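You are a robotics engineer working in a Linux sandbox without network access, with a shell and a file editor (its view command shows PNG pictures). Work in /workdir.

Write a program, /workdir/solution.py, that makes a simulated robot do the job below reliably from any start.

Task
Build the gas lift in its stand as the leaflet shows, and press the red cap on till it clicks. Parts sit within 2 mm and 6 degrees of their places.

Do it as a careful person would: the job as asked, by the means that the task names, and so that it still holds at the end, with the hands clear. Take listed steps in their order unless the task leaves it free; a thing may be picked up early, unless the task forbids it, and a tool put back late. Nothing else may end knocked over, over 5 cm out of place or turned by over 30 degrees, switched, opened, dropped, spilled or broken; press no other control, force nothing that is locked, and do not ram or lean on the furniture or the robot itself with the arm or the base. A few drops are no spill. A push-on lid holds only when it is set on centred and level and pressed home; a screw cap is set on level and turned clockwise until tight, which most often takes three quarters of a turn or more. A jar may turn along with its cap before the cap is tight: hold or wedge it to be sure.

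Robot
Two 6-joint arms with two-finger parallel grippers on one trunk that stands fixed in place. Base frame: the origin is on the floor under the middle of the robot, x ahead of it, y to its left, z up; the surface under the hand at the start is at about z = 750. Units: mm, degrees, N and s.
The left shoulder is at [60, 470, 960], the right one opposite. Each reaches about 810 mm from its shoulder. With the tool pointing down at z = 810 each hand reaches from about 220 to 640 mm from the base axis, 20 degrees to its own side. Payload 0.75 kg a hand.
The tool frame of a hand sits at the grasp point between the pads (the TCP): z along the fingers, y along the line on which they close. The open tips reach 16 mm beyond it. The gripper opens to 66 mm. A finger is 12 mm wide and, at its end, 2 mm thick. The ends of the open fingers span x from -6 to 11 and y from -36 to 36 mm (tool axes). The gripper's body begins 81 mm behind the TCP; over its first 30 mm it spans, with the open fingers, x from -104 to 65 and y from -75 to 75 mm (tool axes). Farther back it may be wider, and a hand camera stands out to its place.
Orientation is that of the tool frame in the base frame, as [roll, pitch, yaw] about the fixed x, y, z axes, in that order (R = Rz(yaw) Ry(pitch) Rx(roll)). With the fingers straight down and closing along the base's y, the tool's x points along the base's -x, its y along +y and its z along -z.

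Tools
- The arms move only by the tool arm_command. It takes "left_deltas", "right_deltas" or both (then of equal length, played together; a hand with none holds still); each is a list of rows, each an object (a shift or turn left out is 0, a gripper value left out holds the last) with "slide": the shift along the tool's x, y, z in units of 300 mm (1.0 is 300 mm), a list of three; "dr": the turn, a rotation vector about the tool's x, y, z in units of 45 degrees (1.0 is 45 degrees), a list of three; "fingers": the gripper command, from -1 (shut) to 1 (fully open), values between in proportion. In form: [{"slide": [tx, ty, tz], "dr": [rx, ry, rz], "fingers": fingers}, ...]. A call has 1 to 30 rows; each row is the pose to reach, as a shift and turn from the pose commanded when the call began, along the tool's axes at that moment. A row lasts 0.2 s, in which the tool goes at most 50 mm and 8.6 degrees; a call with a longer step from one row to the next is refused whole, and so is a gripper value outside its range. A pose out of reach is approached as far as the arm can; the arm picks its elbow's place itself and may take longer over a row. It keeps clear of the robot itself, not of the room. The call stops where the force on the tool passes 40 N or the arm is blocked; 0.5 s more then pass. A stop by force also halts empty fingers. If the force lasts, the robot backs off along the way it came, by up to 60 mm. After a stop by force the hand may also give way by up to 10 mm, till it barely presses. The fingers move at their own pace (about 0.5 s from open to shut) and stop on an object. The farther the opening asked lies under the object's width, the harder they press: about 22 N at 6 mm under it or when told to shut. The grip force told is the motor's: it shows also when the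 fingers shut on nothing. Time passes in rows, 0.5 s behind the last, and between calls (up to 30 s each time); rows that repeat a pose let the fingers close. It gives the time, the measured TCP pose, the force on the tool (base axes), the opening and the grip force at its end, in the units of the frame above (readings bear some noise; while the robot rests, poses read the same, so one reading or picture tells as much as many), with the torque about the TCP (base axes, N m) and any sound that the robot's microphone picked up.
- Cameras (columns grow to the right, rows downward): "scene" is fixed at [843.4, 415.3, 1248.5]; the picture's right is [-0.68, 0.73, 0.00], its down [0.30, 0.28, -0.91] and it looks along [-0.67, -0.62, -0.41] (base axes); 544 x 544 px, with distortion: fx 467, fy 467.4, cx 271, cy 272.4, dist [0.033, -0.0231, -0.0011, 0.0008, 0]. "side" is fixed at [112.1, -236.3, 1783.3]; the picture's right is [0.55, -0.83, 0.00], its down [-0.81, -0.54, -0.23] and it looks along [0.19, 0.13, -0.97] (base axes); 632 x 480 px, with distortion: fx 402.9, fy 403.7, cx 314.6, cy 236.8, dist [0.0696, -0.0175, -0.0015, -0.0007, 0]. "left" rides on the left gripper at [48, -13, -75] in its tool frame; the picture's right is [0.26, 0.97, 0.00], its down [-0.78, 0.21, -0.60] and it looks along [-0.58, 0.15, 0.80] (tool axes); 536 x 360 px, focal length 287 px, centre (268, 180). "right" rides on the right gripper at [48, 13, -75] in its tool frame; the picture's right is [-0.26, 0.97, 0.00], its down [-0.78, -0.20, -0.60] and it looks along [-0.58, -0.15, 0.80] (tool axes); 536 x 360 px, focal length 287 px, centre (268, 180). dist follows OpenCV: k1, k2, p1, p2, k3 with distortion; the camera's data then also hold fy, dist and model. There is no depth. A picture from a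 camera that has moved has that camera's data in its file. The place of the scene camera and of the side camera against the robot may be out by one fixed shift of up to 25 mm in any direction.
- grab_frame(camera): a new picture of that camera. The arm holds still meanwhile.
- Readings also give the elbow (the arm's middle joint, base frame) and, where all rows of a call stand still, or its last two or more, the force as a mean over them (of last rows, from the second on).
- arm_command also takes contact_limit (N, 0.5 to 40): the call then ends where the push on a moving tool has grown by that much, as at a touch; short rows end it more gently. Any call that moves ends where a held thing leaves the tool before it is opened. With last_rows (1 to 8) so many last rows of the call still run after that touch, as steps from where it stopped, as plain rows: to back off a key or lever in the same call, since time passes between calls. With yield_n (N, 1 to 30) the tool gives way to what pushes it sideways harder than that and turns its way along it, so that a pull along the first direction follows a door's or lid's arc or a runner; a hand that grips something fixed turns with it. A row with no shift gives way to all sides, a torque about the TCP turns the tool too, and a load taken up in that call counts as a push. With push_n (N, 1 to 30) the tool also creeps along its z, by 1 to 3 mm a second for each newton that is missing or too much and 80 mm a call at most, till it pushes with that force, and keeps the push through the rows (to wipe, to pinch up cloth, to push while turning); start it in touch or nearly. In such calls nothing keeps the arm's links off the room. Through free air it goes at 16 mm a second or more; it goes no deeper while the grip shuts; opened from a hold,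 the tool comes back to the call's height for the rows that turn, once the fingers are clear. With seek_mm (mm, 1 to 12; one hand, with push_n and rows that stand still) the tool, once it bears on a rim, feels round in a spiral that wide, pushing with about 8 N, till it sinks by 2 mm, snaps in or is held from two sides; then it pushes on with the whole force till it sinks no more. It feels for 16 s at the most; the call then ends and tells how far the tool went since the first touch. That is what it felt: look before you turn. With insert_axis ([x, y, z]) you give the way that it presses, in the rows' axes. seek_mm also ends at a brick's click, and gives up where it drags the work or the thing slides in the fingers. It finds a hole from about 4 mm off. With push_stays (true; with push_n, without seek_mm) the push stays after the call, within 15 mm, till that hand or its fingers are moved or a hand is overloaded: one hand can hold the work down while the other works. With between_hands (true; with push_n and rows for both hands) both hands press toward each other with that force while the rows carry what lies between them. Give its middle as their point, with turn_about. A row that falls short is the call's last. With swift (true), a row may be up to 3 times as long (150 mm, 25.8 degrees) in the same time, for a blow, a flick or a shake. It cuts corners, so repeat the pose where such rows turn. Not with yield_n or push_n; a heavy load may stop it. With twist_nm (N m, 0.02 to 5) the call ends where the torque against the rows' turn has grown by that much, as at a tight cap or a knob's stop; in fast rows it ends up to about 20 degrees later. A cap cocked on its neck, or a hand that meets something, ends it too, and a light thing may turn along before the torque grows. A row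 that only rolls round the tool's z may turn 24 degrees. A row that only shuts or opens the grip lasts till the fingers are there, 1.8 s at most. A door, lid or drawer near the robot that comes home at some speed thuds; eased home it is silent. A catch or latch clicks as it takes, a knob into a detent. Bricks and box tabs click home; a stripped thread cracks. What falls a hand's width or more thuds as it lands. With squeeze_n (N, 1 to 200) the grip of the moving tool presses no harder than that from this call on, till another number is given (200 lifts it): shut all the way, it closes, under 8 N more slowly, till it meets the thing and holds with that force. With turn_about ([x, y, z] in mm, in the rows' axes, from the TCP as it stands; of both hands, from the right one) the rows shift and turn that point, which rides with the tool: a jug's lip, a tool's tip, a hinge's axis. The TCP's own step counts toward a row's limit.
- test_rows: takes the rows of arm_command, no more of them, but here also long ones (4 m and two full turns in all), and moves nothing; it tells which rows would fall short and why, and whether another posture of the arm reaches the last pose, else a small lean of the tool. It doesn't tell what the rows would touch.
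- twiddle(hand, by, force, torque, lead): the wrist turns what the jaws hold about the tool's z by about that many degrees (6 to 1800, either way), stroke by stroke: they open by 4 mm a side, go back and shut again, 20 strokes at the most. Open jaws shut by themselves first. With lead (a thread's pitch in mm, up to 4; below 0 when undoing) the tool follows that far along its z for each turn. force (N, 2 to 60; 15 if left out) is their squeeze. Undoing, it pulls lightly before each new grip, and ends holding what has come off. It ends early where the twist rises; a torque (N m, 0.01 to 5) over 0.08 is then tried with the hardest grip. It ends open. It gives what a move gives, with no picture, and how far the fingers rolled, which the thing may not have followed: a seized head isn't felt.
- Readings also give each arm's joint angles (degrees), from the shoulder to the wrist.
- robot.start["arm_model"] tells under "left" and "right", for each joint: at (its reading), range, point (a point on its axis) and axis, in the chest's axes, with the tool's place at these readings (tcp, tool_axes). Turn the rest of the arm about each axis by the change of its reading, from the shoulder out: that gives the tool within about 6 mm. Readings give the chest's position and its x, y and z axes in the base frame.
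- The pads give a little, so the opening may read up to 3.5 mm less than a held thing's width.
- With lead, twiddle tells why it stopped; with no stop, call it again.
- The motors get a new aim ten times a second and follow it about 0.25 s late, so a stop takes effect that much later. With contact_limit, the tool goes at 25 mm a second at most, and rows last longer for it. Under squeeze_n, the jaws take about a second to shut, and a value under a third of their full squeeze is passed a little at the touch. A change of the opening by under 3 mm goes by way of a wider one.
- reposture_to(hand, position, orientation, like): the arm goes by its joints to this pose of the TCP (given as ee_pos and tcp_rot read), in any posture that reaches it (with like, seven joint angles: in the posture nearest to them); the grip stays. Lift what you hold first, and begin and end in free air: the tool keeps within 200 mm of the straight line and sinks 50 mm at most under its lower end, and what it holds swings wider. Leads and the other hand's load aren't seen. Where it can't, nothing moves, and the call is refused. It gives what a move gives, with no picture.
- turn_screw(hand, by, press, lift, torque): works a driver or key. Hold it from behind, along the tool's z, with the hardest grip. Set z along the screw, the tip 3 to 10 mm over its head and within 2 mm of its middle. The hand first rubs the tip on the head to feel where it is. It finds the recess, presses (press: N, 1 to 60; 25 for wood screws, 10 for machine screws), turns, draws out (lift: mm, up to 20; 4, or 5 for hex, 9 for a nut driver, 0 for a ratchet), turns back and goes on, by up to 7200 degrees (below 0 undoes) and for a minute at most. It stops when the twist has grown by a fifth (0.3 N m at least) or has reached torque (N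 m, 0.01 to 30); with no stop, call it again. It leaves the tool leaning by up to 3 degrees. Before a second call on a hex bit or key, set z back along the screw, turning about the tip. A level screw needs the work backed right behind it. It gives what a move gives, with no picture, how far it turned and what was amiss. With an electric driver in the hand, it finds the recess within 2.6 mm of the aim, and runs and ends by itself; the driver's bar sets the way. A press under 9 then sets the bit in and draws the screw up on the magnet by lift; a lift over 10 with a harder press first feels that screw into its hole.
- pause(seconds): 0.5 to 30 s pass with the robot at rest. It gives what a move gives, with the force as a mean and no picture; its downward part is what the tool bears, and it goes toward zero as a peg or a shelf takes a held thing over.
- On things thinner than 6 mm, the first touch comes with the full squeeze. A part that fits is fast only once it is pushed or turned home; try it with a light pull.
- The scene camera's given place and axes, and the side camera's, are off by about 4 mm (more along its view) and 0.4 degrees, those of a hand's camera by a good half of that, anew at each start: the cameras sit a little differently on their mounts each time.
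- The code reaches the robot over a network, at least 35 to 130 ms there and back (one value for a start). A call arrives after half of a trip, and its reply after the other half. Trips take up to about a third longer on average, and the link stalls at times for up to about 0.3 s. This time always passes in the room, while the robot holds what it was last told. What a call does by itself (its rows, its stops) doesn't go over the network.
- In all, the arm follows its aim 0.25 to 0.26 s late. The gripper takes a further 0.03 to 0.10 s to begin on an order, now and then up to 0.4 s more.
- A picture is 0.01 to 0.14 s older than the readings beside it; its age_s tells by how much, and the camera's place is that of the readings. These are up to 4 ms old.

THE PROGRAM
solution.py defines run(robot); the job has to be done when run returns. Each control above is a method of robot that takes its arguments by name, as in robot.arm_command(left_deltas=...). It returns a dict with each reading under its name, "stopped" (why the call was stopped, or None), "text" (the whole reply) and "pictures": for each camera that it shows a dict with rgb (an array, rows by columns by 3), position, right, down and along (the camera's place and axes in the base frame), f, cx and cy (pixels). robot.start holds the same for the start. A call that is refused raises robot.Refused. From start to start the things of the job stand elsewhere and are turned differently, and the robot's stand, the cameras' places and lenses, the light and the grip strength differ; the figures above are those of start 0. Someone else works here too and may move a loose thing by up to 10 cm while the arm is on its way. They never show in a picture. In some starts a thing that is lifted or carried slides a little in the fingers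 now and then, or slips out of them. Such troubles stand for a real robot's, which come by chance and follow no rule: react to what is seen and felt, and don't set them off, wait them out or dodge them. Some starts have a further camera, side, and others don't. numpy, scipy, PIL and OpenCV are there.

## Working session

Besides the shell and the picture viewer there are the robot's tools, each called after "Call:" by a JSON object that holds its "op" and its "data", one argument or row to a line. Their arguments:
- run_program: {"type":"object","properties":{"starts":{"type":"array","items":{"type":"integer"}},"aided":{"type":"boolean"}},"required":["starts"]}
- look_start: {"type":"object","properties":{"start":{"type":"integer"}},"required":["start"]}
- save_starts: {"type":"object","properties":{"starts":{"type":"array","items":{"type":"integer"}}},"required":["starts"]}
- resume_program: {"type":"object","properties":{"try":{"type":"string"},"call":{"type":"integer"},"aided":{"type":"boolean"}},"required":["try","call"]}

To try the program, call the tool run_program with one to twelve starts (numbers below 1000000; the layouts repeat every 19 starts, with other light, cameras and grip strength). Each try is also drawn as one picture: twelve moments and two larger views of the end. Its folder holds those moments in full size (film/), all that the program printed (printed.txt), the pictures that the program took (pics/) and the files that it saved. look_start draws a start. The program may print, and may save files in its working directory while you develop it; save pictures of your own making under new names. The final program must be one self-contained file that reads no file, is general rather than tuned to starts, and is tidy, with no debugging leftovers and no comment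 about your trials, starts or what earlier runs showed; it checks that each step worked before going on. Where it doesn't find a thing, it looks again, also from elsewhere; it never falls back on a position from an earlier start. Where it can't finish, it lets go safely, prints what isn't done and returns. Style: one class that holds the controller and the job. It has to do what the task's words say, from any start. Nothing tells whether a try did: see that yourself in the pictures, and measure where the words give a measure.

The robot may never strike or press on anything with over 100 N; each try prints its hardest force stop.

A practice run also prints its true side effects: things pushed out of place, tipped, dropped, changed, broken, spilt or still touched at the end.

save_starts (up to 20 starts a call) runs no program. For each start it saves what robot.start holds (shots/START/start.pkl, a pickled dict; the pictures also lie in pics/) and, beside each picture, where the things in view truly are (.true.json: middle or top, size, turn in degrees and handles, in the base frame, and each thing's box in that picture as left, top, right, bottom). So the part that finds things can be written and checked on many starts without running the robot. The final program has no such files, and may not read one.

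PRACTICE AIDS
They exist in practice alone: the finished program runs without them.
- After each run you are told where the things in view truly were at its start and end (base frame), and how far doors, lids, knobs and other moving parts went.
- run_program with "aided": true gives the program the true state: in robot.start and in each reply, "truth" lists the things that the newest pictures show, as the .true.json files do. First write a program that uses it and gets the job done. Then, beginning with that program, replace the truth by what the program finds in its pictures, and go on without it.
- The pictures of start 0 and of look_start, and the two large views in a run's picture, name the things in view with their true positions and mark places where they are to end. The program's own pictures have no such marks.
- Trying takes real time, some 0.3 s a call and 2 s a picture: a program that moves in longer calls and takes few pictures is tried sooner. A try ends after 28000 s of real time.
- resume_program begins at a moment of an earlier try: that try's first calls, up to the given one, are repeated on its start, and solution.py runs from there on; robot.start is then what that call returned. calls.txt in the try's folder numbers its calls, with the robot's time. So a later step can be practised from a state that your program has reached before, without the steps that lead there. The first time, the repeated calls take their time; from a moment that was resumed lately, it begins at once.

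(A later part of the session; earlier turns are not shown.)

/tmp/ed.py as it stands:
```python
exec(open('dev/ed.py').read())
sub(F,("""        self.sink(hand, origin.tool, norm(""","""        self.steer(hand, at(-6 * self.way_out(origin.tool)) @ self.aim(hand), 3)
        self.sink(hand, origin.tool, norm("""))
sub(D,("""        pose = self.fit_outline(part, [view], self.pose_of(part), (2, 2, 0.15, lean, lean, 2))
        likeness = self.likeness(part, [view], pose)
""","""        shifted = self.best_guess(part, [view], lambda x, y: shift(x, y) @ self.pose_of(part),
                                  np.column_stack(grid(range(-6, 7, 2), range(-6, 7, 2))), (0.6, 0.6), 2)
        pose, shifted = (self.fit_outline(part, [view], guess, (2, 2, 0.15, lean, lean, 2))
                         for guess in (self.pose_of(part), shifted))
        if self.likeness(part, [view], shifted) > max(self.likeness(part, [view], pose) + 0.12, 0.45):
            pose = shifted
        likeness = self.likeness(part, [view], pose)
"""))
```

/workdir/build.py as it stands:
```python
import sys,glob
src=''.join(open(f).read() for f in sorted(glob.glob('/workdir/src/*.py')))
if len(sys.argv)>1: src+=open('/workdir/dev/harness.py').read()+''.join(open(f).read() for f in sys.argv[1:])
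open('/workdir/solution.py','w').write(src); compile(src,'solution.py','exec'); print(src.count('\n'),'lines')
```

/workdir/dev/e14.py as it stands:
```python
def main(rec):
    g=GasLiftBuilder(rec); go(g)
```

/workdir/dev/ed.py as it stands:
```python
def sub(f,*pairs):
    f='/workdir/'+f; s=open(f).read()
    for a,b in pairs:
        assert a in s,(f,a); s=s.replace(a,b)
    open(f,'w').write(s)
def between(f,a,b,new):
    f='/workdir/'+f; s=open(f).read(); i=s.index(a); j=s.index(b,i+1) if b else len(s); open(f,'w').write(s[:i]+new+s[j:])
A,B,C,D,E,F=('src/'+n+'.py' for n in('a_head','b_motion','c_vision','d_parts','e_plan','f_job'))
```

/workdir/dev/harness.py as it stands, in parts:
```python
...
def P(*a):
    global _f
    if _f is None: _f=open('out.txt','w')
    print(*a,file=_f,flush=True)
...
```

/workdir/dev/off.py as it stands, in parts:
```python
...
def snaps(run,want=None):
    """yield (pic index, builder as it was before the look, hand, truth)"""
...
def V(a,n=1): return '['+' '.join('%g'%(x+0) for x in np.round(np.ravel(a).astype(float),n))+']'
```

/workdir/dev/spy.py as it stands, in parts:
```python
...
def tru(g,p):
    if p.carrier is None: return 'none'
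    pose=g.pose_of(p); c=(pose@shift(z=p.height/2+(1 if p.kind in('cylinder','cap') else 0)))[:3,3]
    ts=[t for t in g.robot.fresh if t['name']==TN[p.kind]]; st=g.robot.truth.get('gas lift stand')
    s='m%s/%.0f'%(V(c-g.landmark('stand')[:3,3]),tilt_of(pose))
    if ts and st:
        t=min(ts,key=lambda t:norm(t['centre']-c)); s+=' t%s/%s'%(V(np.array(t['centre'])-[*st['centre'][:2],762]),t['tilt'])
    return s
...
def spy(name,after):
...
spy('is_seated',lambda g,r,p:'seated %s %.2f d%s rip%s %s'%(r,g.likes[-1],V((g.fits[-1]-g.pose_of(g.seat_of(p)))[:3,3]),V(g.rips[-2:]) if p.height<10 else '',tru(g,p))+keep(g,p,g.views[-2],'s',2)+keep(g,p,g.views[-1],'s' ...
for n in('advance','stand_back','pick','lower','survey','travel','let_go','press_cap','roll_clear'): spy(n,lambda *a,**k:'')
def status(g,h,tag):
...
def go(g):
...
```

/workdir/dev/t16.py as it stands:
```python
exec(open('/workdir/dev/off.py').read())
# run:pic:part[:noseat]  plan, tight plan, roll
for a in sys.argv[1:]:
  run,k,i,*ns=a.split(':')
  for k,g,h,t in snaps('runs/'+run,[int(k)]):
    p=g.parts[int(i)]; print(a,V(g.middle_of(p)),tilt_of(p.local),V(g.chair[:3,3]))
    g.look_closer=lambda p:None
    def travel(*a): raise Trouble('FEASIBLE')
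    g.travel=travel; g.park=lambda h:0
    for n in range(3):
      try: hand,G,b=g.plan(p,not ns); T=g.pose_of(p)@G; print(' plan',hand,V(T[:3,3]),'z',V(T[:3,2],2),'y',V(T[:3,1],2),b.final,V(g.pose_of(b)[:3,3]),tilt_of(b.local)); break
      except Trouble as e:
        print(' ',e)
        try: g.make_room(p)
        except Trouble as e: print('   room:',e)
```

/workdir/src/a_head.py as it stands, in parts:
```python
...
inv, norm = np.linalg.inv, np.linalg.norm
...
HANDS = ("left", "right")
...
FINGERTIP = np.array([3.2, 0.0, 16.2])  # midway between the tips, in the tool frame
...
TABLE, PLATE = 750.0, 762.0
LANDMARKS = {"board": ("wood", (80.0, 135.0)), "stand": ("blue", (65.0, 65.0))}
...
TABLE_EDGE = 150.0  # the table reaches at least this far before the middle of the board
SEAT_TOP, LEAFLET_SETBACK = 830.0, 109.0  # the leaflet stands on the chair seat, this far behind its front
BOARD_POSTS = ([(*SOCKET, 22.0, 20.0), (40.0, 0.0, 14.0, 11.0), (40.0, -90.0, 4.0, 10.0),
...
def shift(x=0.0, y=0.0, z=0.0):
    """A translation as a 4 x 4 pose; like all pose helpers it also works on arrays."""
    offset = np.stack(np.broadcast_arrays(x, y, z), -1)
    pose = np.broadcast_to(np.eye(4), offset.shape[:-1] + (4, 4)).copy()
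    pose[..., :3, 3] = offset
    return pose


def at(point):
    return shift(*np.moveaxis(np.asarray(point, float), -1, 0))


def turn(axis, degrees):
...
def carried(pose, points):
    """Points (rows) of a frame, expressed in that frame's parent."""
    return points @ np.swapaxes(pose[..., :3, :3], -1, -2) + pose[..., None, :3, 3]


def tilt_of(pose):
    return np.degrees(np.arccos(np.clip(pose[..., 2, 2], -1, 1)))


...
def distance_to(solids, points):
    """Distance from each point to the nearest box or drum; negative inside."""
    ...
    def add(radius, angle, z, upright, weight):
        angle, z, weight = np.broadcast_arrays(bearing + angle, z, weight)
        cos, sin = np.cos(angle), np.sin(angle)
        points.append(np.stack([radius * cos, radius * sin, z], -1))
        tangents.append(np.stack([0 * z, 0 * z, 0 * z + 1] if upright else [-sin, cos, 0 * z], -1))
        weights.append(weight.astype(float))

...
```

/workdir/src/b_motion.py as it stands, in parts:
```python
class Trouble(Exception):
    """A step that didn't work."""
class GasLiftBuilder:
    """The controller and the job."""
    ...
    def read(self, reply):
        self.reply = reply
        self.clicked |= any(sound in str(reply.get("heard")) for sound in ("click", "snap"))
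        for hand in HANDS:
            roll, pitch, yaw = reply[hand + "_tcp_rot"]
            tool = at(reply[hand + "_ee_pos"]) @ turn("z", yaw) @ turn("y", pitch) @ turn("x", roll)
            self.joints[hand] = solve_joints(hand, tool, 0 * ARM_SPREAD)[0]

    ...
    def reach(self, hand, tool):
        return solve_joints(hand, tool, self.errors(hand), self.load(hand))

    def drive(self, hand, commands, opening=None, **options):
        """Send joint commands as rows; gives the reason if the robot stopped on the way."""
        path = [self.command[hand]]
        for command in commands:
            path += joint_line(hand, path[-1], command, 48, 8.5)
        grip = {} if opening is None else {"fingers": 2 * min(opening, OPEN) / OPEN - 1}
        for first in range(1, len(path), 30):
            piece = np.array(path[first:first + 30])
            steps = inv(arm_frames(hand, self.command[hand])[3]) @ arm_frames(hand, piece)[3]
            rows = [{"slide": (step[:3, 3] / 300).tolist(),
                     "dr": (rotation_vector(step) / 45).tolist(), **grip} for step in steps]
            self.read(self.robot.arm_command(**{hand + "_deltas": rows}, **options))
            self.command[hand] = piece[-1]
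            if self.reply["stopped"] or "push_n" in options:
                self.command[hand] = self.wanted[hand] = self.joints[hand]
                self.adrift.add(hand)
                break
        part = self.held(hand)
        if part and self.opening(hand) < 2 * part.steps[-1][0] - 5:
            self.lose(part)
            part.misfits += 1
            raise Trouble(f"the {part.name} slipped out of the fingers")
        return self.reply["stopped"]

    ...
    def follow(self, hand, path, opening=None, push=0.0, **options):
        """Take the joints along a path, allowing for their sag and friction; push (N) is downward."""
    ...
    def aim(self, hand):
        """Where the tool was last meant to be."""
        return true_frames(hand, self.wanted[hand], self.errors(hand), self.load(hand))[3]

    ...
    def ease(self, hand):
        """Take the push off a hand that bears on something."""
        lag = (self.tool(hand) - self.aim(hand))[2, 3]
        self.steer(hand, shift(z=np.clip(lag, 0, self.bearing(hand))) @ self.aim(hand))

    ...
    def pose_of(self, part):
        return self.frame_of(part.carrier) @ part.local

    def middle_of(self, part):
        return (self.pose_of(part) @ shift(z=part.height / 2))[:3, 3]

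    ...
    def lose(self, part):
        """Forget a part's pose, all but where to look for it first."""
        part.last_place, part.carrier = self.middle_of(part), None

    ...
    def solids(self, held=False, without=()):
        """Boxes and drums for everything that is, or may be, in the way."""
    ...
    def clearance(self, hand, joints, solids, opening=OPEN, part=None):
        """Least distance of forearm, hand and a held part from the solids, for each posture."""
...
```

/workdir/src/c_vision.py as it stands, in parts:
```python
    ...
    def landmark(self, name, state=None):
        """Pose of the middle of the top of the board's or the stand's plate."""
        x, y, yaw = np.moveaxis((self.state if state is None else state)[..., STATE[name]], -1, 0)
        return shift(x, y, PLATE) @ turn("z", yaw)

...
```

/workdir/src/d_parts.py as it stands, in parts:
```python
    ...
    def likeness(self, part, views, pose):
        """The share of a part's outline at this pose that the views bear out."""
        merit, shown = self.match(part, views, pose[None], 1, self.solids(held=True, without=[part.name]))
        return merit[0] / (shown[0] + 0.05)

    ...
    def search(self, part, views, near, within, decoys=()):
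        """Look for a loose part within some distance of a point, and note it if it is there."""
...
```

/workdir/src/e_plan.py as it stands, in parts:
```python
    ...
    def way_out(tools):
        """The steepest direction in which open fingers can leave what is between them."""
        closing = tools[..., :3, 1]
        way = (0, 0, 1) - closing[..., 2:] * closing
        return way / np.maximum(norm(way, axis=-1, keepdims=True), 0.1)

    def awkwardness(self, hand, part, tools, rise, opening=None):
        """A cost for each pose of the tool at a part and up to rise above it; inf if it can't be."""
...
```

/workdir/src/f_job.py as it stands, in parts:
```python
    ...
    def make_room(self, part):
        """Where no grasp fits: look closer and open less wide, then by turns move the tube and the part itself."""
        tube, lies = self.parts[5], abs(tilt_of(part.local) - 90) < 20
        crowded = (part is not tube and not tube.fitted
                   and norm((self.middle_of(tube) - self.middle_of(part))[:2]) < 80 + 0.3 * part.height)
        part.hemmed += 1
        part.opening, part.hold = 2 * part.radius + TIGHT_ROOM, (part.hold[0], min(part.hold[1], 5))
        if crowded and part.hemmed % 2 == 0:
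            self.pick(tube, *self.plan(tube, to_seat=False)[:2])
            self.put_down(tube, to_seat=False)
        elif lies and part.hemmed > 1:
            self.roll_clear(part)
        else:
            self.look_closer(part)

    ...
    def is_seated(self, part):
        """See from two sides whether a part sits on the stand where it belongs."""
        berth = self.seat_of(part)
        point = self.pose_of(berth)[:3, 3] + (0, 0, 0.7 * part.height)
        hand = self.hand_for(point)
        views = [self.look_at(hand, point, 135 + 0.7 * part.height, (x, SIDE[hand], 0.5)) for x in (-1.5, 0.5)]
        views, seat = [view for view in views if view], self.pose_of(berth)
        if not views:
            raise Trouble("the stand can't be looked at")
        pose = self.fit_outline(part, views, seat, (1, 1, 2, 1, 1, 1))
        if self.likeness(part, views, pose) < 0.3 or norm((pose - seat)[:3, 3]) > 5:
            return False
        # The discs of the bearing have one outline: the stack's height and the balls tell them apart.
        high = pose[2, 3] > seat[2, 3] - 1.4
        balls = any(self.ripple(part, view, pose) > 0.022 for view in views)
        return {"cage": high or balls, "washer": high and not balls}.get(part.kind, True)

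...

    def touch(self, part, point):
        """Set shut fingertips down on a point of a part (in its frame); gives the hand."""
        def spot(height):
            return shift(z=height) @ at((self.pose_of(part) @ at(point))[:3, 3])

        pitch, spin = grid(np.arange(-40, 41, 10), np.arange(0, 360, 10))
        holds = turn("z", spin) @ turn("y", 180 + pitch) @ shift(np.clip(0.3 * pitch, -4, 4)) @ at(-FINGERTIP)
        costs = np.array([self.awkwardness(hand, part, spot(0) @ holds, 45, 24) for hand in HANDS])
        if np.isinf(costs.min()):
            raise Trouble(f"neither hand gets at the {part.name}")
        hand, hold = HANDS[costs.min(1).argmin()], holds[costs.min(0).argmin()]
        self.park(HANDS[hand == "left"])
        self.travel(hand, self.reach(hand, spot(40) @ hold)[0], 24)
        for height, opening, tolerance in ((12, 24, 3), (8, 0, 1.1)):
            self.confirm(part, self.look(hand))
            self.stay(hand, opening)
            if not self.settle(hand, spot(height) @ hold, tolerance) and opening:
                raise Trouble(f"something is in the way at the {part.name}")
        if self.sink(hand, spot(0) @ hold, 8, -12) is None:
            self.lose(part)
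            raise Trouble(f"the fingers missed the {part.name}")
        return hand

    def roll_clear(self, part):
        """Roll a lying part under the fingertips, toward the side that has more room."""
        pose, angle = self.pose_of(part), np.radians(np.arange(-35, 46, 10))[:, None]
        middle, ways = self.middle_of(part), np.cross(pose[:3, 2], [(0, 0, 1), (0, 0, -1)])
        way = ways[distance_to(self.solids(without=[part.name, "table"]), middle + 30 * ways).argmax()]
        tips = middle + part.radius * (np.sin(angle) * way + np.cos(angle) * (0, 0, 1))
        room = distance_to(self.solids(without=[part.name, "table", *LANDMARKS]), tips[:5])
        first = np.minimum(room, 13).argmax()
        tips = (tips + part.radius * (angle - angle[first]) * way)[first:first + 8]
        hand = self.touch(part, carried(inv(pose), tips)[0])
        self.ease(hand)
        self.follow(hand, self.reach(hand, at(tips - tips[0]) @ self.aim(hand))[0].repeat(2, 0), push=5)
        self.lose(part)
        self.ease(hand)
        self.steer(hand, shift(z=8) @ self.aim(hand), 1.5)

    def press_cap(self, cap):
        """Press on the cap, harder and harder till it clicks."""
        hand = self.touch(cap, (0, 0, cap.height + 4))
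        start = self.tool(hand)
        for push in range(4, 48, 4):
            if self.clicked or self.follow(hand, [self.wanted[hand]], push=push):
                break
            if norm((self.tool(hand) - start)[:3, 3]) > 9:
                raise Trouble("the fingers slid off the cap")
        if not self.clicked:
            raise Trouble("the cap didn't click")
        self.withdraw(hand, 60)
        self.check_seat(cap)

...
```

```bash
cd /workdir && python dev/t16.py 030_start203:117:6; cat > /tmp/q.py <<'E'
exec(open('/workdir/dev/off.py').read())
for k,g,h,t in snaps('runs/030_start198',[43]):
    p=g.parts[1]; print(V(g.landmark('stand')[:3,3]),V(g.middle_of(g.parts[5])))
    pitches,spins=np.arange(-60,61,5),turn('z',np.arange(0,360,7.5))
    tools=g.pose_of(p)@(spins@(shift(z=10)@turn('y',180+pitches)@at((0,0,5)-FINGERTIP))[:,None]).reshape(-1,4,4)
    for h in HANDS:
        lifts=np.array([0,.3,1])[:,None,None]*50*g.way_out(tools); q,v=g.reach(h,at(lifts)@tools); v=v.all(0)
        c={n:g.clearance(h,q,[s for s in g.solids() if s.name==n],33).min(0) for n in ('chair','room','gas cylinder','outer tube')}
        m=np.where(v,np.min(list(c.values()),0),-99)
        for i in np.argsort(-m)[:6]: print(h,pitches[i//48],i%48*7.5,v[i],{n:round(x[i],1) for n,x in c.items()},V(q[0,i],0))
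E
python /tmp/q.py
```

```text
[418.5 73.5 762] [492.7 -205.4 825]
left -25 0.0 True {'chair': -1.2, 'room': 87.4, 'gas cylinder': 1.1, 'outer tube': 158.5} [-44 61 47 15 50 -45]
left -30 352.5 True {'chair': -2.5, 'room': 95.6, 'gas cylinder': -1.9, 'outer tube': 165.1} [-44 57 58 19 38 -42]
left -30 0.0 True {'chair': -0.3, 'room': 98.2, 'gas cylinder': -3.8, 'outer tube': 158.8} [-45 59 54 22 43 -51]
left -35 345.0 True {'chair': -4.5, 'room': 94.0, 'gas cylinder': -4.9, 'outer tube': 175.7} [-43 53 67 22 27 -39]
left -30 345.0 True {'chair': -5.6, 'room': 91.9, 'gas cylinder': 5.2, 'outer tube': 172.4} [-43 56 61 14 35 -31]
left -25 352.5 True {'chair': -6.0, 'room': 88.0, 'gas cylinder': 9.5, 'outer tube': 163.3} [-43 60 50 12 46 -36]
right -60 0.0 False {'chair': 14.1, 'room': 112.2, 'gas cylinder': -21.3, 'outer tube': 140.9} [59 86 12 -62 68 89]
right -60 7.5 False {'chair': 5.8, 'room': 104.2, 'gas cylinder': -21.9, 'outer tube': 143.9} [58 87 12 -62 60 84]
right -60 15.0 False {'chair': 0.2, 'room': 98.7, 'gas cylinder': -12.8, 'outer tube': 142.1} [57 79 28 -66 49 89]
right -60 22.5 False {'chair': -2.0, 'room': 96.5, 'gas cylinder': -3.0, 'outer tube': 130.0} [56 72 43 -74 38 95]
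right -60 30.0 False {'chair': -3.9, 'room': 94.5, 'gas cylinder': -6.9, 'outer tube': 119.8} [54 68 52 -83 29 100]
right -60 37.5 False {'chair': -5.7, 'room': 92.8, 'gas cylinder': -1.8, 'outer tube': 111.8} [51 65 57 -94 20 106]
```

```bash
cd /workdir && python - <<'E'
exec(open('dev/ed.py').read())
sub(A,("830.0, 109.0","830.0, 107.0"))
sub('dev/off.py',("[0]-261","[0]-259"))
between(F,"    def roll_clear(self","        hand = self.touch(part, carried(inv(pose), tips)[0])",'''    def coax(self, part):
        """Roll a lying part under the fingertips, or drag a low one, toward the side that has most room."""
        pose, middle = self.pose_of(part), self.middle_of(part)
        lies, angle = abs(tilt_of(pose) - 90) < 20, np.radians(np.arange(-35, 46, 10))[:, None]
        ways = np.cross(pose[:3, 2], [(0, 0, 1), (0, 0, -1)]) if lies else turn("z", np.arange(0, 360, 30))[:, :3, 0]
        way = ways[distance_to(self.solids(without=[part.name, "table"]), middle + 30 * ways).argmax()]
        tips = middle + (0, 0, part.height / 2) + np.arange(0, 24, 3)[:, None] * way
        if lies:
            tips = middle + part.radius * (np.sin(angle) * way + np.cos(angle) * (0, 0, 1))
            room = distance_to(self.solids(without=[part.name, "table", *LANDMARKS]), tips[:5])
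            first = np.minimum(room, 13).argmax()
            tips = (tips + part.radius * (angle - angle[first]) * way)[first:first + 8]
''')
sub(F,("tube, lies = self.parts[5], abs(tilt_of(part.local) - 90) < 20","tube, low = self.parts[5], self.middle_of(part)[2] < PLATE + 45"),
("        elif lies and part.hemmed > 1:\n            self.roll_clear(part)","        elif low and part.hemmed > 1:\n            self.coax(part)"))
sub('dev/spy.py',("'roll_clear'","'coax'"))
E
cat dev/e18.py dev/e19.py; cat > dev/e20.py <<'E'
def main(rec):
    g=GasLiftBuilder(rec); old=g.advance; done=set()
    def adv(p):
        if p.carrier in('table','board') and p.kind in('buffer','cap') and p.name not in done and all(o.carrier for o in g.parts):
            done.add(p.name); P('COAX',p.name,tru(g,p)); g.coax(p); raise Trouble('coaxed')
        old(p)
    g.advance=adv; go(g)
E
python dev/t16.py 030_start198:43:1 030_start203:115:6; python build.py dev/spy.py dev/e20.py
```

```text
# practice of recovery: drop two random parts part-way along their carry; relay discs over the table
def main(rec):
    g=GasLiftBuilder(rec); MAXT[0]=12
    r=np.random.default_rng(int(abs(rec.start['left_ee_pos'][0])*10+abs(rec.start['right_force'][0])*1000+rec.start['pictures']['left']['rgb'].sum()))
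    todo={g.parts[i].name for i in r.choice([0,1,2,3,5,6],3,replace=False)}; P('TODO',todo); follow=g.follow; rp=g.rest_places
    def fo(h,path,*a,**k):
        p=g.held(h)
        if p and p.name in todo and len(path)>8 and sys._getframe(1).f_code.co_name=='travel':
            todo.discard(p.name); follow(h,path[:r.integers(3,len(path))]); P('DROPPING',p.name,V(g.middle_of(p),0)); g.stay(h,66); g.stay(h,0,6)
        return follow(h,path,*a,**k)
    g.follow=fo; g.rest_places=lambda *a:[b for b in rp(*a) if b.carrier=='table']
    go(g)
import sys
# practice of recovery: drop parts part-way along their carry
import sys
DROPS={'outer tube':3}
def main(rec):
    g=GasLiftBuilder(rec); MAXT[0]=12
    r=np.random.default_rng(int(abs(rec.start['left_ee_pos'][0])*10+abs(rec.start['right_force'][0])*1000+rec.start['pictures']['left']['rgb'].sum()))
    todo=dict(DROPS); todo[g.parts[r.choice([0,0,1,6,6])].name]=1; P('TODO',todo); follow=g.follow
    def fo(h,path,*a,**k):
        p=g.held(h)
        if p and todo.get(p.name) and len(path)>8 and r.random()<{'travel':0.65,'withdraw':0.25}.get(sys._getframe(1).f_code.co_name,0):
            todo[p.name]-=1; n=r.integers(1,len(path)-2); follow(h,path[:n]); P('DROPPING',p.name,V(g.middle_of(p),0)); follow(h,path[n:n+4],66); g.stay(h,0,6)
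        return follow(h,path,*a,**k)
    g.follow=fo
    go(g)
030_start198:43:1 [557.9 50.4 758] 3.991791269252219e-05 [569 -168.6 830]
  neither hand can deal with the rubber buffer
  neither hand can deal with the rubber buffer
   room: neither hand gets at the rubber buffer
  neither hand can deal with the rubber buffer
   room: neither hand gets at the rubber buffer
030_start203:115:6 [453 -249.2 763] 106.7094705495963 [469 -238.9 830]
  neither hand can deal with the red cap
  neither hand can deal with the red cap
   room: FEASIBLE
  neither hand can deal with the red cap
   room: FEASIBLE
1765 lines
```

```bash
cd /workdir && python - <<'E'
exec(open('dev/ed.py').read())
sub(F,('''    def touch(self, part, point):
        """Set shut fingertips down on a point of a part (in its frame); gives the hand."""
        def spot(height):
            return shift(z=height) @ at((self.pose_of(part) @ at(point))[:3, 3])
''','''    def touch(self, part, points):
        """Set shut fingertips on the first of a part's points that a hand gets at; gives that hand and point."""
        def spot(height):
            return shift(z=height) @ at(carried(self.pose_of(part), points)[first])
'''),('''        costs = np.array([self.awkwardness(hand, part, spot(0) @ holds, 45, 24) for hand in HANDS])
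        if np.isinf(costs.min()):
''','''        for first in range(len(points)):
            costs = np.array([self.awkwardness(hand, part, spot(0) @ holds, 45, 24) for hand in HANDS])
            if np.isfinite(costs.min()):
                break
        else:
'''),('''missed the {part.name}")
        return hand
''','''missed the {part.name}")
        return hand, first
'''),("hand = self.touch(cap, (0, 0, cap.height + 4))","hand, _ = self.touch(cap, np.array([[0, 0, cap.height + 4]]))"))
between(F,"        tips = middle + (0, 0, part.height / 2)","        self.lose(part)\n        self.ease(hand)",'''        points = tips = middle + (0, 0, part.height / 2) + np.arange(0, 25, 2.5)[:, None] * way
        if lies:
            points = middle + part.radius * (np.sin(angle) * way + np.cos(angle) * (0, 0, 1))
            tips = points + part.radius * angle * way
        hand, first = self.touch(part, carried(inv(pose), points[:5]))
        self.ease(hand)
        path = self.reach(hand, at(tips[first:first + 8] - tips[first]) @ self.aim(hand))[0]
        self.follow(hand, path.repeat(2, 0), push=5)
''')
E
python dev/t16.py 030_start198:43:1 030_start203:115:6; python build.py dev/spy.py dev/e20.py
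```

```text
030_start198:43:1 [557.9 50.4 758] 3.991791269252219e-05 [569 -168.6 830]
  neither hand can deal with the rubber buffer
  neither hand can deal with the rubber buffer
   room: FEASIBLE
  neither hand can deal with the rubber buffer
   room: FEASIBLE
030_start203:115:6 [453 -249.2 763] 106.7094705495963 [469 -238.9 830]
  neither hand can deal with the red cap
  neither hand can deal with the red cap
   room: FEASIBLE
  neither hand can deal with the red cap
   room: FEASIBLE
1767 lines
```

Call:
{"op": "run_program", "data": {
  "starts": [205,198,206,207,208,209],
  "aided": true
}}

```text
start 205: the program ran to its end; ended at 1128 s after 591 calls; force stops 0; side effects: none; picture: runs/031_start205/film.png
truly, at the start (base frame, mm): gas lift stand middle [369.0, 228.0, 771.0], turned 3.0 degrees; gas cylinder middle [365.0, 11.0, 851.0], turned -85.0 degrees; rubber buffer middle [332.0, 112.0, 758.0], turned 141.0 degrees; bearing washer middle [286.0, -51.0, 771.0], turned -85.0 degrees; ball cage middle [292.0, -116.0, 772.0], turned -85.0 degrees; bearing washer middle [298.0, -181.0, 771.0], turned -85.0 degrees; outer tube middle [356.0, -112.0, 825.0], turned -107.0 degrees; retaining cap middle [365.0, -277.0, 759.0], turned -110.0 degrees; gas lift parts board middle [334.0, -82.0, 766.0], turned -85.0 degrees; screw middle [536.0, 324.0, 821.0], turned -90.0 degrees; gas lift leaflet middle [670.0, 90.0, 963.0], turned -90.0 degrees; flat screwdriver middle [718.0, -142.0, 764.0], turned 6.0 degrees; chair seat middle [728.0, 132.0, 790.0], turned -90.0 degrees; tension knob middle [664.0, -339.0, 846.0], turned to 720.0 degrees (shut 0.0, open 2160.0)
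truly, at the end (base frame, mm): gas lift stand middle [369.0, 228.0, 771.0], turned 3.0 degrees; gas cylinder middle [369.0, 228.0, 855.0], turned -76.0 degrees; rubber buffer middle [369.0, 227.0, 884.0], turned 159.0 degrees; bearing washer middle [369.0, 227.0, 917.0], turned -11.0 degrees; ball cage middle [369.0, 227.0, 921.0], turned 19.0 degrees; bearing washer middle [369.0, 227.0, 924.0], turned -64.0 degrees; outer tube middle [369.0, 227.0, 867.0], turned -114.0 degrees; retaining cap middle [369.0, 228.0, 940.0], turned -56.0 degrees; screw middle [536.0, 324.0, 821.0], turned -90.0 degrees; gas lift column middle [746.0, -334.0, 1078.0], slid to 100.0 (shut 0.0, open 100.0); tension knob middle [664.0, -339.0, 846.0], turned to 720.0 degrees (shut 0.0, open 2160.0)
truly, parts that move: tension knob turns from 0 (shut) to 2160 (open) degrees: 720 at the start, 720 to 720 on the way, 720 at the end; gas lift column slides from 0 (shut) to 100 (open) mm: 100 at the start, 100 to 100 on the way, 100 at the end; rocking housing turns from 0 (shut) to 12 (open) degrees: -0 at the start, -0 to -0 on the way, -0 at the end; height lever turns from 0 (shut) to 10 (open) degrees: -0 at the start, -0 to -0 on the way, -0 at the end
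Trouble: the stand isn't where it was.
Trouble: coaxed.
Trouble: coaxed.
Trouble: the red cap isn't where it was.
The gas lift is built and its cap has clicked.

start 198: the program ran to its end; ended at 973 s after 503 calls; force stops 0; side effects: none; picture: runs/031_start198/film.png
truly, at the start (base frame, mm): gas lift stand middle [418.0, 70.0, 771.0], turned 89.0 degrees; gas cylinder middle [508.0, -82.0, 851.0], turned -89.0 degrees; rubber buffer middle [523.0, -2.0, 758.0], turned -101.0 degrees; bearing washer middle [424.0, -139.0, 771.0], turned -89.0 degrees; ball cage middle [425.0, -204.0, 772.0], turned -89.0 degrees; bearing washer middle [426.0, -269.0, 771.0], turned -89.0 degrees; outer tube middle [489.0, -211.0, 825.0], turned -159.0 degrees; retaining cap middle [420.0, -361.0, 759.0], turned -123.0 degrees; gas lift parts board middle [469.0, -173.0, 766.0], turned -89.0 degrees; screw middle [636.0, 224.0, 821.0], turned -90.0 degrees
truly, at the end (base frame, mm): gas lift stand middle [418.0, 70.0, 771.0], turned 89.0 degrees; gas cylinder middle [418.0, 70.0, 855.0], turned -83.0 degrees; rubber buffer middle [418.0, 69.0, 884.0], turned -153.0 degrees; bearing washer middle [418.0, 70.0, 917.0], turned 4.0 degrees; ball cage middle [418.0, 70.0, 921.0], turned -24.0 degrees; bearing washer middle [418.0, 70.0, 924.0], turned -122.0 degrees; outer tube middle [418.0, 69.0, 867.0], turned -122.0 degrees; retaining cap middle [418.0, 70.0, 940.0], turned -156.0 degrees
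truly, parts that move: tension knob turns from 0 (shut) to 2160 (open) degrees: 720 at the start, 720 to 720 on the way, 720 at the end; rocking housing turns from 0 (shut) to 12 (open) degrees: -0 at the start, -0 to -0 on the way, -0 at the end; gas lift column slides from 0 (shut) to 100 (open) mm: 100 at the start, 100 to 100 on the way, 100 at the end
Trouble: coaxed.
Trouble: coaxed.
The gas lift is built and its cap has clicked.

start 206: the program ran to its end; ended at 1059 s after 559 calls; force stops 0; side effects: none; picture: runs/031_start206/film.png
truly, at the start (base frame, mm): gas lift stand middle [400.0, 174.0, 771.0], turned 140.0 degrees; gas cylinder middle [511.0, -68.0, 851.0], turned -90.0 degrees; rubber buffer middle [466.0, -101.0, 770.0], turned 88.0 degrees; bearing washer middle [426.0, -123.0, 771.0], turned -90.0 degrees; ball cage middle [425.0, -188.0, 772.0], turned -90.0 degrees; bearing washer middle [425.0, -253.0, 771.0], turned -90.0 degrees; outer tube middle [511.0, -158.0, 825.0], turned -90.0 degrees; retaining cap middle [348.0, -88.0, 759.0], turned 110.0 degrees; gas lift parts board middle [471.0, -158.0, 766.0], turned -90.0 degrees
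truly, at the end (base frame, mm): gas lift stand middle [400.0, 174.0, 771.0], turned 140.0 degrees; gas cylinder middle [400.0, 173.0, 855.0], turned -51.0 degrees; rubber buffer middle [400.0, 174.0, 884.0], turned 158.0 degrees; bearing washer middle [400.0, 174.0, 917.0], turned -144.0 degrees; ball cage middle [400.0, 174.0, 921.0], turned -23.0 degrees; bearing washer middle [400.0, 174.0, 924.0], turned -106.0 degrees; outer tube middle [400.0, 173.0, 867.0], turned -57.0 degrees; retaining cap middle [400.0, 173.0, 940.0], turned 127.0 degrees
truly, parts that move: tension knob turns from 0 (shut) to 2160 (open) degrees: 720 at the start, 720 to 720 on the way, 720 at the end; gas lift column slides from 0 (shut) to 100 (open) mm: 100 at the start, 100 to 100 on the way, 100 at the end; rocking housing turns from 0 (shut) to 12 (open) degrees: -0 at the start, -0 to -0 on the way, -0 at the end
Trouble: coaxed.
Trouble: coaxed.
The gas lift is built and its cap has clicked.

start 207: the program ran to its end; ended at 1050 s after 553 calls; force stops 0; side effects: none; picture: runs/031_start207/film.png
truly, at the start (base frame, mm): gas lift stand middle [340.0, 268.0, 771.0], turned 159.0 degrees; gas cylinder middle [461.0, -3.0, 851.0], turned -93.0 degrees; rubber buffer middle [302.0, -52.0, 758.0], turned 92.0 degrees; bearing washer middle [373.0, -53.0, 771.0], turned -93.0 degrees; ball cage middle [369.0, -118.0, 772.0], turned -93.0 degrees; bearing washer middle [366.0, -183.0, 771.0], turned -93.0 degrees; outer tube middle [459.0, -337.0, 775.0], turned 32.0 degrees; retaining cap middle [457.0, 60.0, 761.0], turned -5.0 degrees; gas lift parts board middle [416.0, -90.0, 766.0], turned -93.0 degrees; screw middle [586.0, 324.0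, 821.0], turned -90.0 degrees; gas lift leaflet middle [720.0, 90.0, 963.0], turned -90.0 degrees
truly, at the end (base frame, mm): gas lift stand middle [340.0, 268.0, 771.0], turned 159.0 degrees; gas cylinder middle [339.0, 268.0, 855.0], turned -41.0 degrees; rubber buffer middle [338.0, 268.0, 884.0], turned 47.0 degrees; bearing washer middle [339.0, 268.0, 917.0], turned -136.0 degrees; ball cage middle [339.0, 268.0, 921.0], turned 21.0 degrees; bearing washer middle [339.0, 268.0, 924.0], turned -129.0 degrees; outer tube middle [338.0, 269.0, 867.0], turned -159.0 degrees; retaining cap middle [339.0, 268.0, 940.0], turned -49.0 degrees; screw middle [586.0, 324.0, 821.0], turned -90.0 degrees
truly, parts that move: tension knob turns from 0 (shut) to 2160 (open) degrees: 720 at the start, 720 to 720 on the way, 720 at the end; gas lift column slides from 0 (shut) to 100 (open) mm: 100 at the start, 100 to 100 on the way, 100 at the end; rocking housing turns from 0 (shut) to 12 (open) degrees: -0 at the start, -0 to -0 on the way, -0 at the end; height lever turns from 0 (shut) to 10 (open) degrees: -0 at the start, -0 to -0 on the way, -0 at the end
Trouble: the rubber buffer isn't where it was.
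Trouble: coaxed.
The gas lift is built and its cap has clicked.

start 208: the program ran to its end; ended at 1036 s after 425 calls; force stops 0; side effects: gl buffer is still touched; picture: runs/031_start208/film.png
truly, at the start (base frame, mm): gas lift stand middle [395.0, 245.0, 771.0], turned 178.0 degrees; gas cylinder middle [415.0, -18.0, 851.0], turned -83.0 degrees; rubber buffer middle [472.0, -211.0, 770.0], turned -112.0 degrees; bearing washer middle [337.0, -83.0, 771.0], turned -83.0 degrees; ball cage middle [345.0, -147.0, 772.0], turned -83.0 degrees; bearing washer middle [353.0, -212.0, 771.0], turned -83.0 degrees; outer tube middle [426.0, -107.0, 825.0], turned -83.0 degrees; retaining cap middle [306.0, 67.0, 759.0], turned 132.0 degrees; gas lift parts board middle [386.0, -112.0, 766.0], turned -83.0 degrees; screw middle [586.0, 324.0, 821.0], turned -90.0 degrees; gas lift leaflet middle [720.0, 90.0, 963.0], turned -90.0 degrees; chair seat middle [778.0, 132.0, 790.0], turned -90.0 degrees
truly, at the end (base frame, mm): gas lift stand middle [395.0, 245.0, 771.0], turned 178.0 degrees; gas cylinder middle [394.0, 245.0, 855.0], turned -45.0 degrees; rubber buffer middle [352.0, -211.0, 781.0], turned -169.0 degrees; bearing washer middle [394.0, 245.0, 917.0], turned 15.0 degrees; ball cage middle [394.0, 245.0, 921.0], turned 27.0 degrees; bearing washer middle [354.0, -209.0, 772.0], turned -84.0 degrees; outer tube middle [426.0, -106.0, 825.0], turned -83.0 degrees; retaining cap middle [306.0, 67.0, 759.0], turned 132.0 degrees; gas lift parts board middle [386.0, -110.0, 766.0], turned -83.0 degrees; flat screwdriver middle [768.0, -142.0, 764.0], turned 6.0 degrees; tension knob middle [714.0, -339.0, 846.0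], turned to 720.0 degrees (shut 0.0, open 2160.0); rocking housing middle [769.0, -335.0, 809.0], turned to -0.0 degrees (shut 0.0, open 12.0); tilt mechanism middle [780.0, -335.0, 773.0], turned -87.0 degrees
truly, parts that move: tension knob turns from 0 (shut) to 2160 (open) degrees: 720 at the start, 720 to 720 on the way, 720 at the end; gas lift column slides from 0 (shut) to 100 (open) mm: 100 at the start, 100 to 100 on the way, 100 at the end; rocking housing turns from 0 (shut) to 12 (open) degrees: -0 at the start, -0 to -0 on the way, -0 at the end; height lever turns from 0 (shut) to 10 (open) degrees: -0 at the start, -0 to -0 on the way, -0 at the end
Trouble: coaxed.
Trouble: the rubber buffer isn't on its seat.
Trouble: the rubber buffer isn't on its seat.
Trouble: the rubber buffer isn't on its seat.
Trouble: the rubber buffer isn't on its seat.
Trouble: the upper washer doesn't lie as it seemed to.
Trouble: the upper washer isn't where it was.
Trouble: something is in the way at the upper washer.
Trouble: something is in the way at the upper washer.
n
    try: main(rec)
         ~~~~^^^^^
  File "solution.py", line 1767, in main
    g.advance=adv; go(g)
                   ~~^^^
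  File "solution.py", line 1760, in go
    g.stand_back=sb; g.pick=pk; g.build(); P('END',[p.name for p in g.undone()],'cpu %.0f'%time.process_time())
                                ~~~~~~~^^
  File "solution.py", line 1657, in build
    self.stand_back()
    ~~~~~~~~~~~~~~~^^
  File "solution.py", line 1757, in sb
    if n[0]>MAXT[0]: raise SystemError('too many troubles')
                     ^^^^^^^^^^^^^^^^^^^^^^^^^^^^^^^^^^^^^^
SystemError: too many troubles

start 209: the program ran to its end; ended at 1015 s after 433 calls; force stops 1, the hardest at 45 N; side effects: gl buffer is still touched; picture: runs/031_start209/film.png
truly, at the start (base frame, mm): gas lift stand middle [323.0, 171.0, 771.0], turned -89.0 degrees; gas cylinder middle [335.0, -50.0, 851.0], turned -93.0 degrees; rubber buffer middle [286.0, -232.0, 770.0], turned -16.0 degrees; bearing washer middle [248.0, -101.0, 771.0], turned -93.0 degrees; ball cage middle [244.0, -165.0, 772.0], turned -93.0 degrees; bearing washer middle [241.0, -230.0, 771.0], turned -93.0 degrees; outer tube middle [205.0, -372.0, 775.0], turned -3.0 degrees; retaining cap middle [277.0, 21.0, 761.0], turned 5.0 degrees; tension knob middle [614.0, -389.0, 846.0], turned to 720.0 degrees (shut 0.0, open 2160.0); rocking housing middle [669.0, -385.0, 809.0], turned to -0.0 degrees (shut 0.0, open 12.0); gas lift column middle [696.0, -384.0, 1078.0], slid to 100.0 (shut 0.0, open 100.0); gas lift leaflet middle [620.0, 40.0, 963.0], turned -90.0 degrees; gas lift parts board middle [291.0, -138.0, 766.0], turned -93.0 degrees; height lever middle [689.0, -592.0, 800.0], turned to -0.0 degrees (shut 0.0, open 10.0); tilt mechanism middle [680.0, -385.0, 773.0], turned -86.0 degrees; screw middle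 [486.0, 274.0, 821.0], turned -90.0 degrees
truly, at the end (base frame, mm): gas lift stand middle [323.0, 171.0, 771.0], turned -89.0 degrees; gas cylinder middle [322.0, 171.0, 855.0], turned -50.0 degrees; rubber buffer middle [279.0, -366.0, 829.0], turned 114.0 degrees; bearing washer middle [322.0, 172.0, 917.0], turned -146.0 degrees; ball cage middle [322.0, 172.0, 921.0], turned -146.0 degrees; bearing washer middle [239.0, -227.0, 771.0], turned -94.0 degrees; outer tube middle [205.0, -372.0, 775.0], turned -3.0 degrees; retaining cap middle [277.0, 21.0, 761.0], turned 5.0 degrees; gas lift parts board middle [289.0, -135.0, 766.0], turned -93.0 degrees; tension knob middle [614.0, -389.0, 846.0], turned to 720.0 degrees (shut 0.0, open 2160.0); flat screwdriver middle [668.0, -192.0, 764.0], turned 6.0 degrees; rocking housing middle [669.0, -385.0, 809.0], turned to -0.0 degrees (shut 0.0, open 12.0); screw middle [486.0, 274.0, 821.0], turned -90.0 degrees; tilt mechanism middle [680.0, -385.0, 773.0], turned -86.0 degrees; cross-head screwdriver middle [516.0, 450.0, 764.0], turned -95.0 degrees; screw middle [590.0, 419.0, 769.0], turned -159.0 degrees
truly, parts that move: tension knob turns from 0 (shut) to 2160 (open) degrees: 720 at the start, 720 to 720 on the way, 720 at the end; rocking housing turns from 0 (shut) to 12 (open) degrees: -0 at the start, -0 to -0 on the way, -0 at the end; gas lift column slides from 0 (shut) to 100 (open) mm: 100 at the start, 100 to 100 on the way, 100 at the end; height lever turns from 0 (shut) to 10 (open) degrees: -0 at the start, -0 to -0 on the way, -0 at the end
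Trouble: coaxed.
Trouble: the rubber buffer isn't on its seat.
Trouble: the rubber buffer isn't on its seat.
Trouble: the upper washer doesn't lie as it seemed to.
Trouble: the upper washer doesn't lie as it seemed to.
Trouble: something is in the way at the upper washer.
Trouble: neither hand can deal with the upper washer.
Trouble: neither hand gets at the upper washer.
Trouble: neither hand gets at the upper washer.
n
    try: main(rec)
         ~~~~^^^^^
  File "solution.py", line 1767, in main
    g.advance=adv; go(g)
                   ~~^^^
  File "solution.py", line 1760, in go
    g.stand_back=sb; g.pick=pk; g.build(); P('END',[p.name for p in g.undone()],'cpu %.0f'%time.process_time())
                                ~~~~~~~^^
  File "solution.py", line 1657, in build
    self.stand_back()
    ~~~~~~~~~~~~~~~^^
  File "solution.py", line 1757, in sb
    if n[0]>MAXT[0]: raise SystemError('too many troubles')
                     ^^^^^^^^^^^^^^^^^^^^^^^^^^^^^^^^^^^^^^
SystemError: too many troubles
```

```bash
cd /workdir && for r in runs/031*; do echo "## $r"; grep -A7 "COAX" $r/out.txt | grep -E "COAX|sink|search" | cut -c1-140; done; grep -E "search buffer|seated" runs/031_start208/out.txt runs/031_start209/out.txt | grep -v None | cut -c10-190
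```

```text
## runs/031_start198
COAX rubber buffer m[104.9 -71.3 -4]/0 t[105 -72 -4]/0
#109 p31 sink 8..-12 -> -4.3 F[2.2 3.4 2.8 2.4 4.4 6.2] lag[2.2 2.1 7.7]
#141 p43 search buffer [528 14 758]/0 [0.49 0.19 0.49]
COAX red cap m[4.9 -430.6 -1.1]/0 t[2 -431 -3]/0
#408 p90 sink 8..-12 -> 1.5 F[6.1 3.1 3 3 3.1 6.8] lag[-0.5 -1 0.2]
#440 p102 search cap [426 -361 759]/0 [0.72 0.55 0.75]
#447 p105 search cap [425 -362 760]/1 [0.7 0.48 0.79]
## runs/031_start205
COAX rubber buffer m[-37.7 -115.1 -4]/0 t[-37 -116 -4]/0
#127 p42 sink 8..-12 -> -1.2 F[2.6 2.6 4 2.4 5.4 11.9] lag[-0.4 0.6 4.1]
#159 p54 search buffer [349 108 758]/0 [0.67 0.34 0.68]
COAX red cap m[-7.3 -504.2 -2.5]/0 t[-4 -505 -3]/0
#431 p101 sink 8..-12 -> 3.3 F[3.7 2.1 2.4 2.4 3.6 10.3] lag[1.1 -0.7 2]
#463 p113 search cap [366 -293 759]/0 [0.77 0.43 0.78]
#469 p116 search cap [366 -293 760]/1 [0.68 0.49 0.76]
## runs/031_start206
COAX rubber buffer m[65.3 -271.9 8]/0 t[66 -275 8]/0
#128 p36 sink 8..-12 -> -1.7 F[2.6 2.6 2.1 2.7 3.5 7.7] lag[1 -0.7 3.6]
#160 p48 search buffer [470 -101 770]/0 [0.69 0.28 0.67]
COAX red cap m[-50.9 -260.2 -2.5]/0 t[-52 -262 -3]/0
#468 p101 sink 8..-12 -> 2.1 F[2.8 2.4 2.4 3.1 4.5 9.6] lag[0.6 0 4.1]
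#500 p113 search cap [342 -90 759]/0 [0.81 0.41 0.82]
#506 p116 search cap [341 -90 759]/0 [0.77 0.47 0.79]
## runs/031_start207
COAX rubber buffer m[-34.8 -319.5 -4]/0 t[-38 -320 -4]/0
#130 p46 search buffer [280 -130 758]/0 [0.47 0.24 0.45]
COAX red cap m[118.2 -205.5 -0.4]/86 t[117 -208 -1]/87
#430 p101 sink 8..-12 -> 1.2 F[3.4 2.5 2.5 1.9 1.7 5.5] lag[0 0 3.2]
#462 p113 search cap [443 61 761]/93 [0.46 0.51 0.52]
#471 p116 search cap [443 62 761]/90 [0.34 0.68 0.68]
## runs/031_start208
COAX rubber buffer m[72.6 -453.8 8]/0 t[77 -456 8]/0
#105 p31 sink 8..-12 -> -4.8 F[3.1 2.8 2.6 5 2.9 7.6] lag[0 -0.3 3.8]
#137 p43 search buffer None [-0.02 -0.01 -0.01]
#137 p43 search buffer None [-0.02 0.03 -0.03]
#137 p43 search buffer None [0.11 0.13 0.14]
#137 p43 search buffer None [0.07 0.13 0.12]
## runs/031_start209
COAX rubber buffer m[-39.6 -400.1 8]/0 t[-37 -403 8]/0
#109 p34 sink 8..-12 -> -5.1 F[2.8 2.8 2.9 2.4 3.3 6.1] lag[-0.5 -0.3 0.3]
#141 p46 search buffer None [-0.11 -0.12 -0.08]
#141 p46 search buffer None [-0.1 -0.11 -0.08]
#141 p46 search buffer None [0 0 0]
start208/out.txt:#50 p19 search buffer [471 -214 770]/0 [0.69 0.43 0.69]
start208/out.txt:#92 p29 seated True 0.56 d[-0.1 1.3 0.2] rip m[0 0 93.5]/0 t[-1 0 93]/0
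start208/out.txt:#142 p45 seated False 0.22 d[-0.1 0.6 -1.9] rip m[0 0 122]/0 t[-33 -719 362]/8
start208/out.txt:#175 p59 seated False 0.29 d[0 0.5 -1.8] rip m[0 0 122]/0 t[-33 -719 362]/10
start208/out.txt:#208 p73 seated False 0.27 d[-0.4 1.2 -1.4] rip m[0 0 122]/0 t[-32 -719 366]/12
start208/out.txt:#241 p87 seated False 0.27 d[-0.1 0.5 -2.2] rip m[0 0 122]/0 t[-32 -718 363]/11
start208/out.txt:#274 p101 seated True 0.30 d[-0.3 0.7 -2.8] rip m[0 0 122]/0 t[-32 -719 362]/11
start208/out.txt:#308 p109 seated True 0.63 d[-0.3 0.7 -0.6] rip[0.4 0.2] m[0 0 155]/0 t[-1 0 155]/0
start208/out.txt:#342 p117 seated True 0.59 d[0.2 1.4 -0.4] rip[nan 2.6] m[0 0 158.5]/0 t[-1 0 159]/0
start209/out.txt:#49 p19 search buffer [285 -235 770]/0 [0.67 0.43 0.68]
start209/out.txt:#97 p32 seated True 0.63 d[-0.4 1.4 -0.2] rip m[0 0 93.5]/0 t[-1 1 93]/0
start209/out.txt:#146 p48 seated False 0.27 d[-0.4 1.1 -0.9] rip m[0 0 122]/0 t[40 -640 362]/8
start209/out.txt:#177 p61 seated False 0.25 d[-0.2 0.4 -1.9] rip m[0 0 122]/0 t[39 -641 366]/9
start209/out.txt:#205 p73 search buffer [262 -316 764]/85 [0.21 0.54 0.55]
start209/out.txt:#216 p78 seated True 0.34 d[-0.1 0.5 -1.9] rip m[0 0 122]/0 t[40 -642 364]/9
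start209/out.txt:#250 p86 seated True 0.65 d[-0.7 0.1 0.1] rip[0.5 0.4] m[0 0 155]/0 t[-1 0 155]/0
start209/out.txt:#282 p94 seated True 0.59 d[-0.4 0.5 -0.4] rip[14.1 4.2] m[0 0 158.5]/0 t[-1 1 159]/0
```

```bash
cd /workdir && python - <<'E'
import glob,re,collections,numpy as np
D=collections.defaultdict(list)
for f in sorted(glob.glob('runs/0[23]*/out.txt')):
    for l in open(f):
        m=re.search(r'seated (\w+) (\S+) d\S+ \S+ \S+ rip.* m\[\S+ \S+ (\S+)\]/0(?: t\[(\S+) (\S+) (\S+)\])?',l)
        if m:
            z=float(m[3]); ok=m[4] is not None and abs(float(m[4]))<4 and abs(float(m[5]))<4 and abs(float(m[6])-z)<6
            D[z,ok if m[4] else 'unseen'].append(float(m[2]))
for k in sorted(D,key=str): print(k,len(D[k]),sorted(D[k])[:6],np.median(D[k]),max(D[k]))
E
```

```text
(105.0, False) 9 [0.08, 0.09, 0.09, 0.1, 0.1, 0.1] 0.1 0.12
(105.0, True) 42 [0.48, 0.54, 0.54, 0.54, 0.55, 0.56] 0.6 0.67
(122.0, False) 14 [0.21, 0.22, 0.24, 0.24, 0.25, 0.25] 0.265 0.34
(122.0, True) 57 [0.64, 0.67, 0.68, 0.69, 0.69, 0.7] 0.73 0.76
(155.0, True) 57 [0.58, 0.6, 0.6, 0.61, 0.61, 0.61] 0.66 0.71
(158.5, False) 3 [0.58, 0.59, 0.63] 0.59 0.63
(158.5, True) 55 [0.44, 0.55, 0.56, 0.56, 0.57, 0.58] 0.61 0.66
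(162.0, False) 4 [0.58, 0.58, 0.58, 0.59] 0.58 0.59
(162.0, True) 49 [0.6, 0.6, 0.61, 0.62, 0.62, 0.62] 0.67 0.7
(177.5, False) 7 [-0.06, 0.0, 0.0, 0.01, 0.02, 0.03] 0.01 0.07
(177.5, True) 74 [0.75, 0.75, 0.75, 0.75, 0.75, 0.76] 0.78 0.82
(93.5, False) 29 [0.03, 0.04, 0.04, 0.04, 0.05, 0.05] 0.07 0.13
(93.5, True) 62 [0.54, 0.56, 0.57, 0.57, 0.57, 0.58] 0.62 0.68
```

```bash
cd /workdir && python - <<'E'
exec(open('dev/ed.py').read())
sub(F,('''    def touch(self, part, points):
        """Set shut fingertips on''','''    def touch(self, part, points, gap=0):
        """Set the fingertips on'''),
("in ((12, 24, 3), (8, 0, 1.1)):","in ((12, 24, 3), (8, gap, 1.1)):"),
("@ hold, tolerance) and opening:","@ hold, tolerance) and opening > gap:"),
("        hand, first = self.touch(part, carried(inv(pose), points[:5]))\n","        gap = 0 if lies else part.radius + 1  # shut tips would wedge in a bore\n        hand, first = self.touch(part, carried(inv(pose), points[:5]), gap)\n"),
("        if self.likeness(part, views, pose) < 0.3 or norm","        needed = 0.48 if part.kind == \"buffer\" else 0.3  # the bare cylinder's rim is half of the buffer's outline\n        if self.likeness(part, views, pose) < needed or norm"))
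E
python build.py dev/spy.py dev/e14.py
```

```text
1764 lines
```

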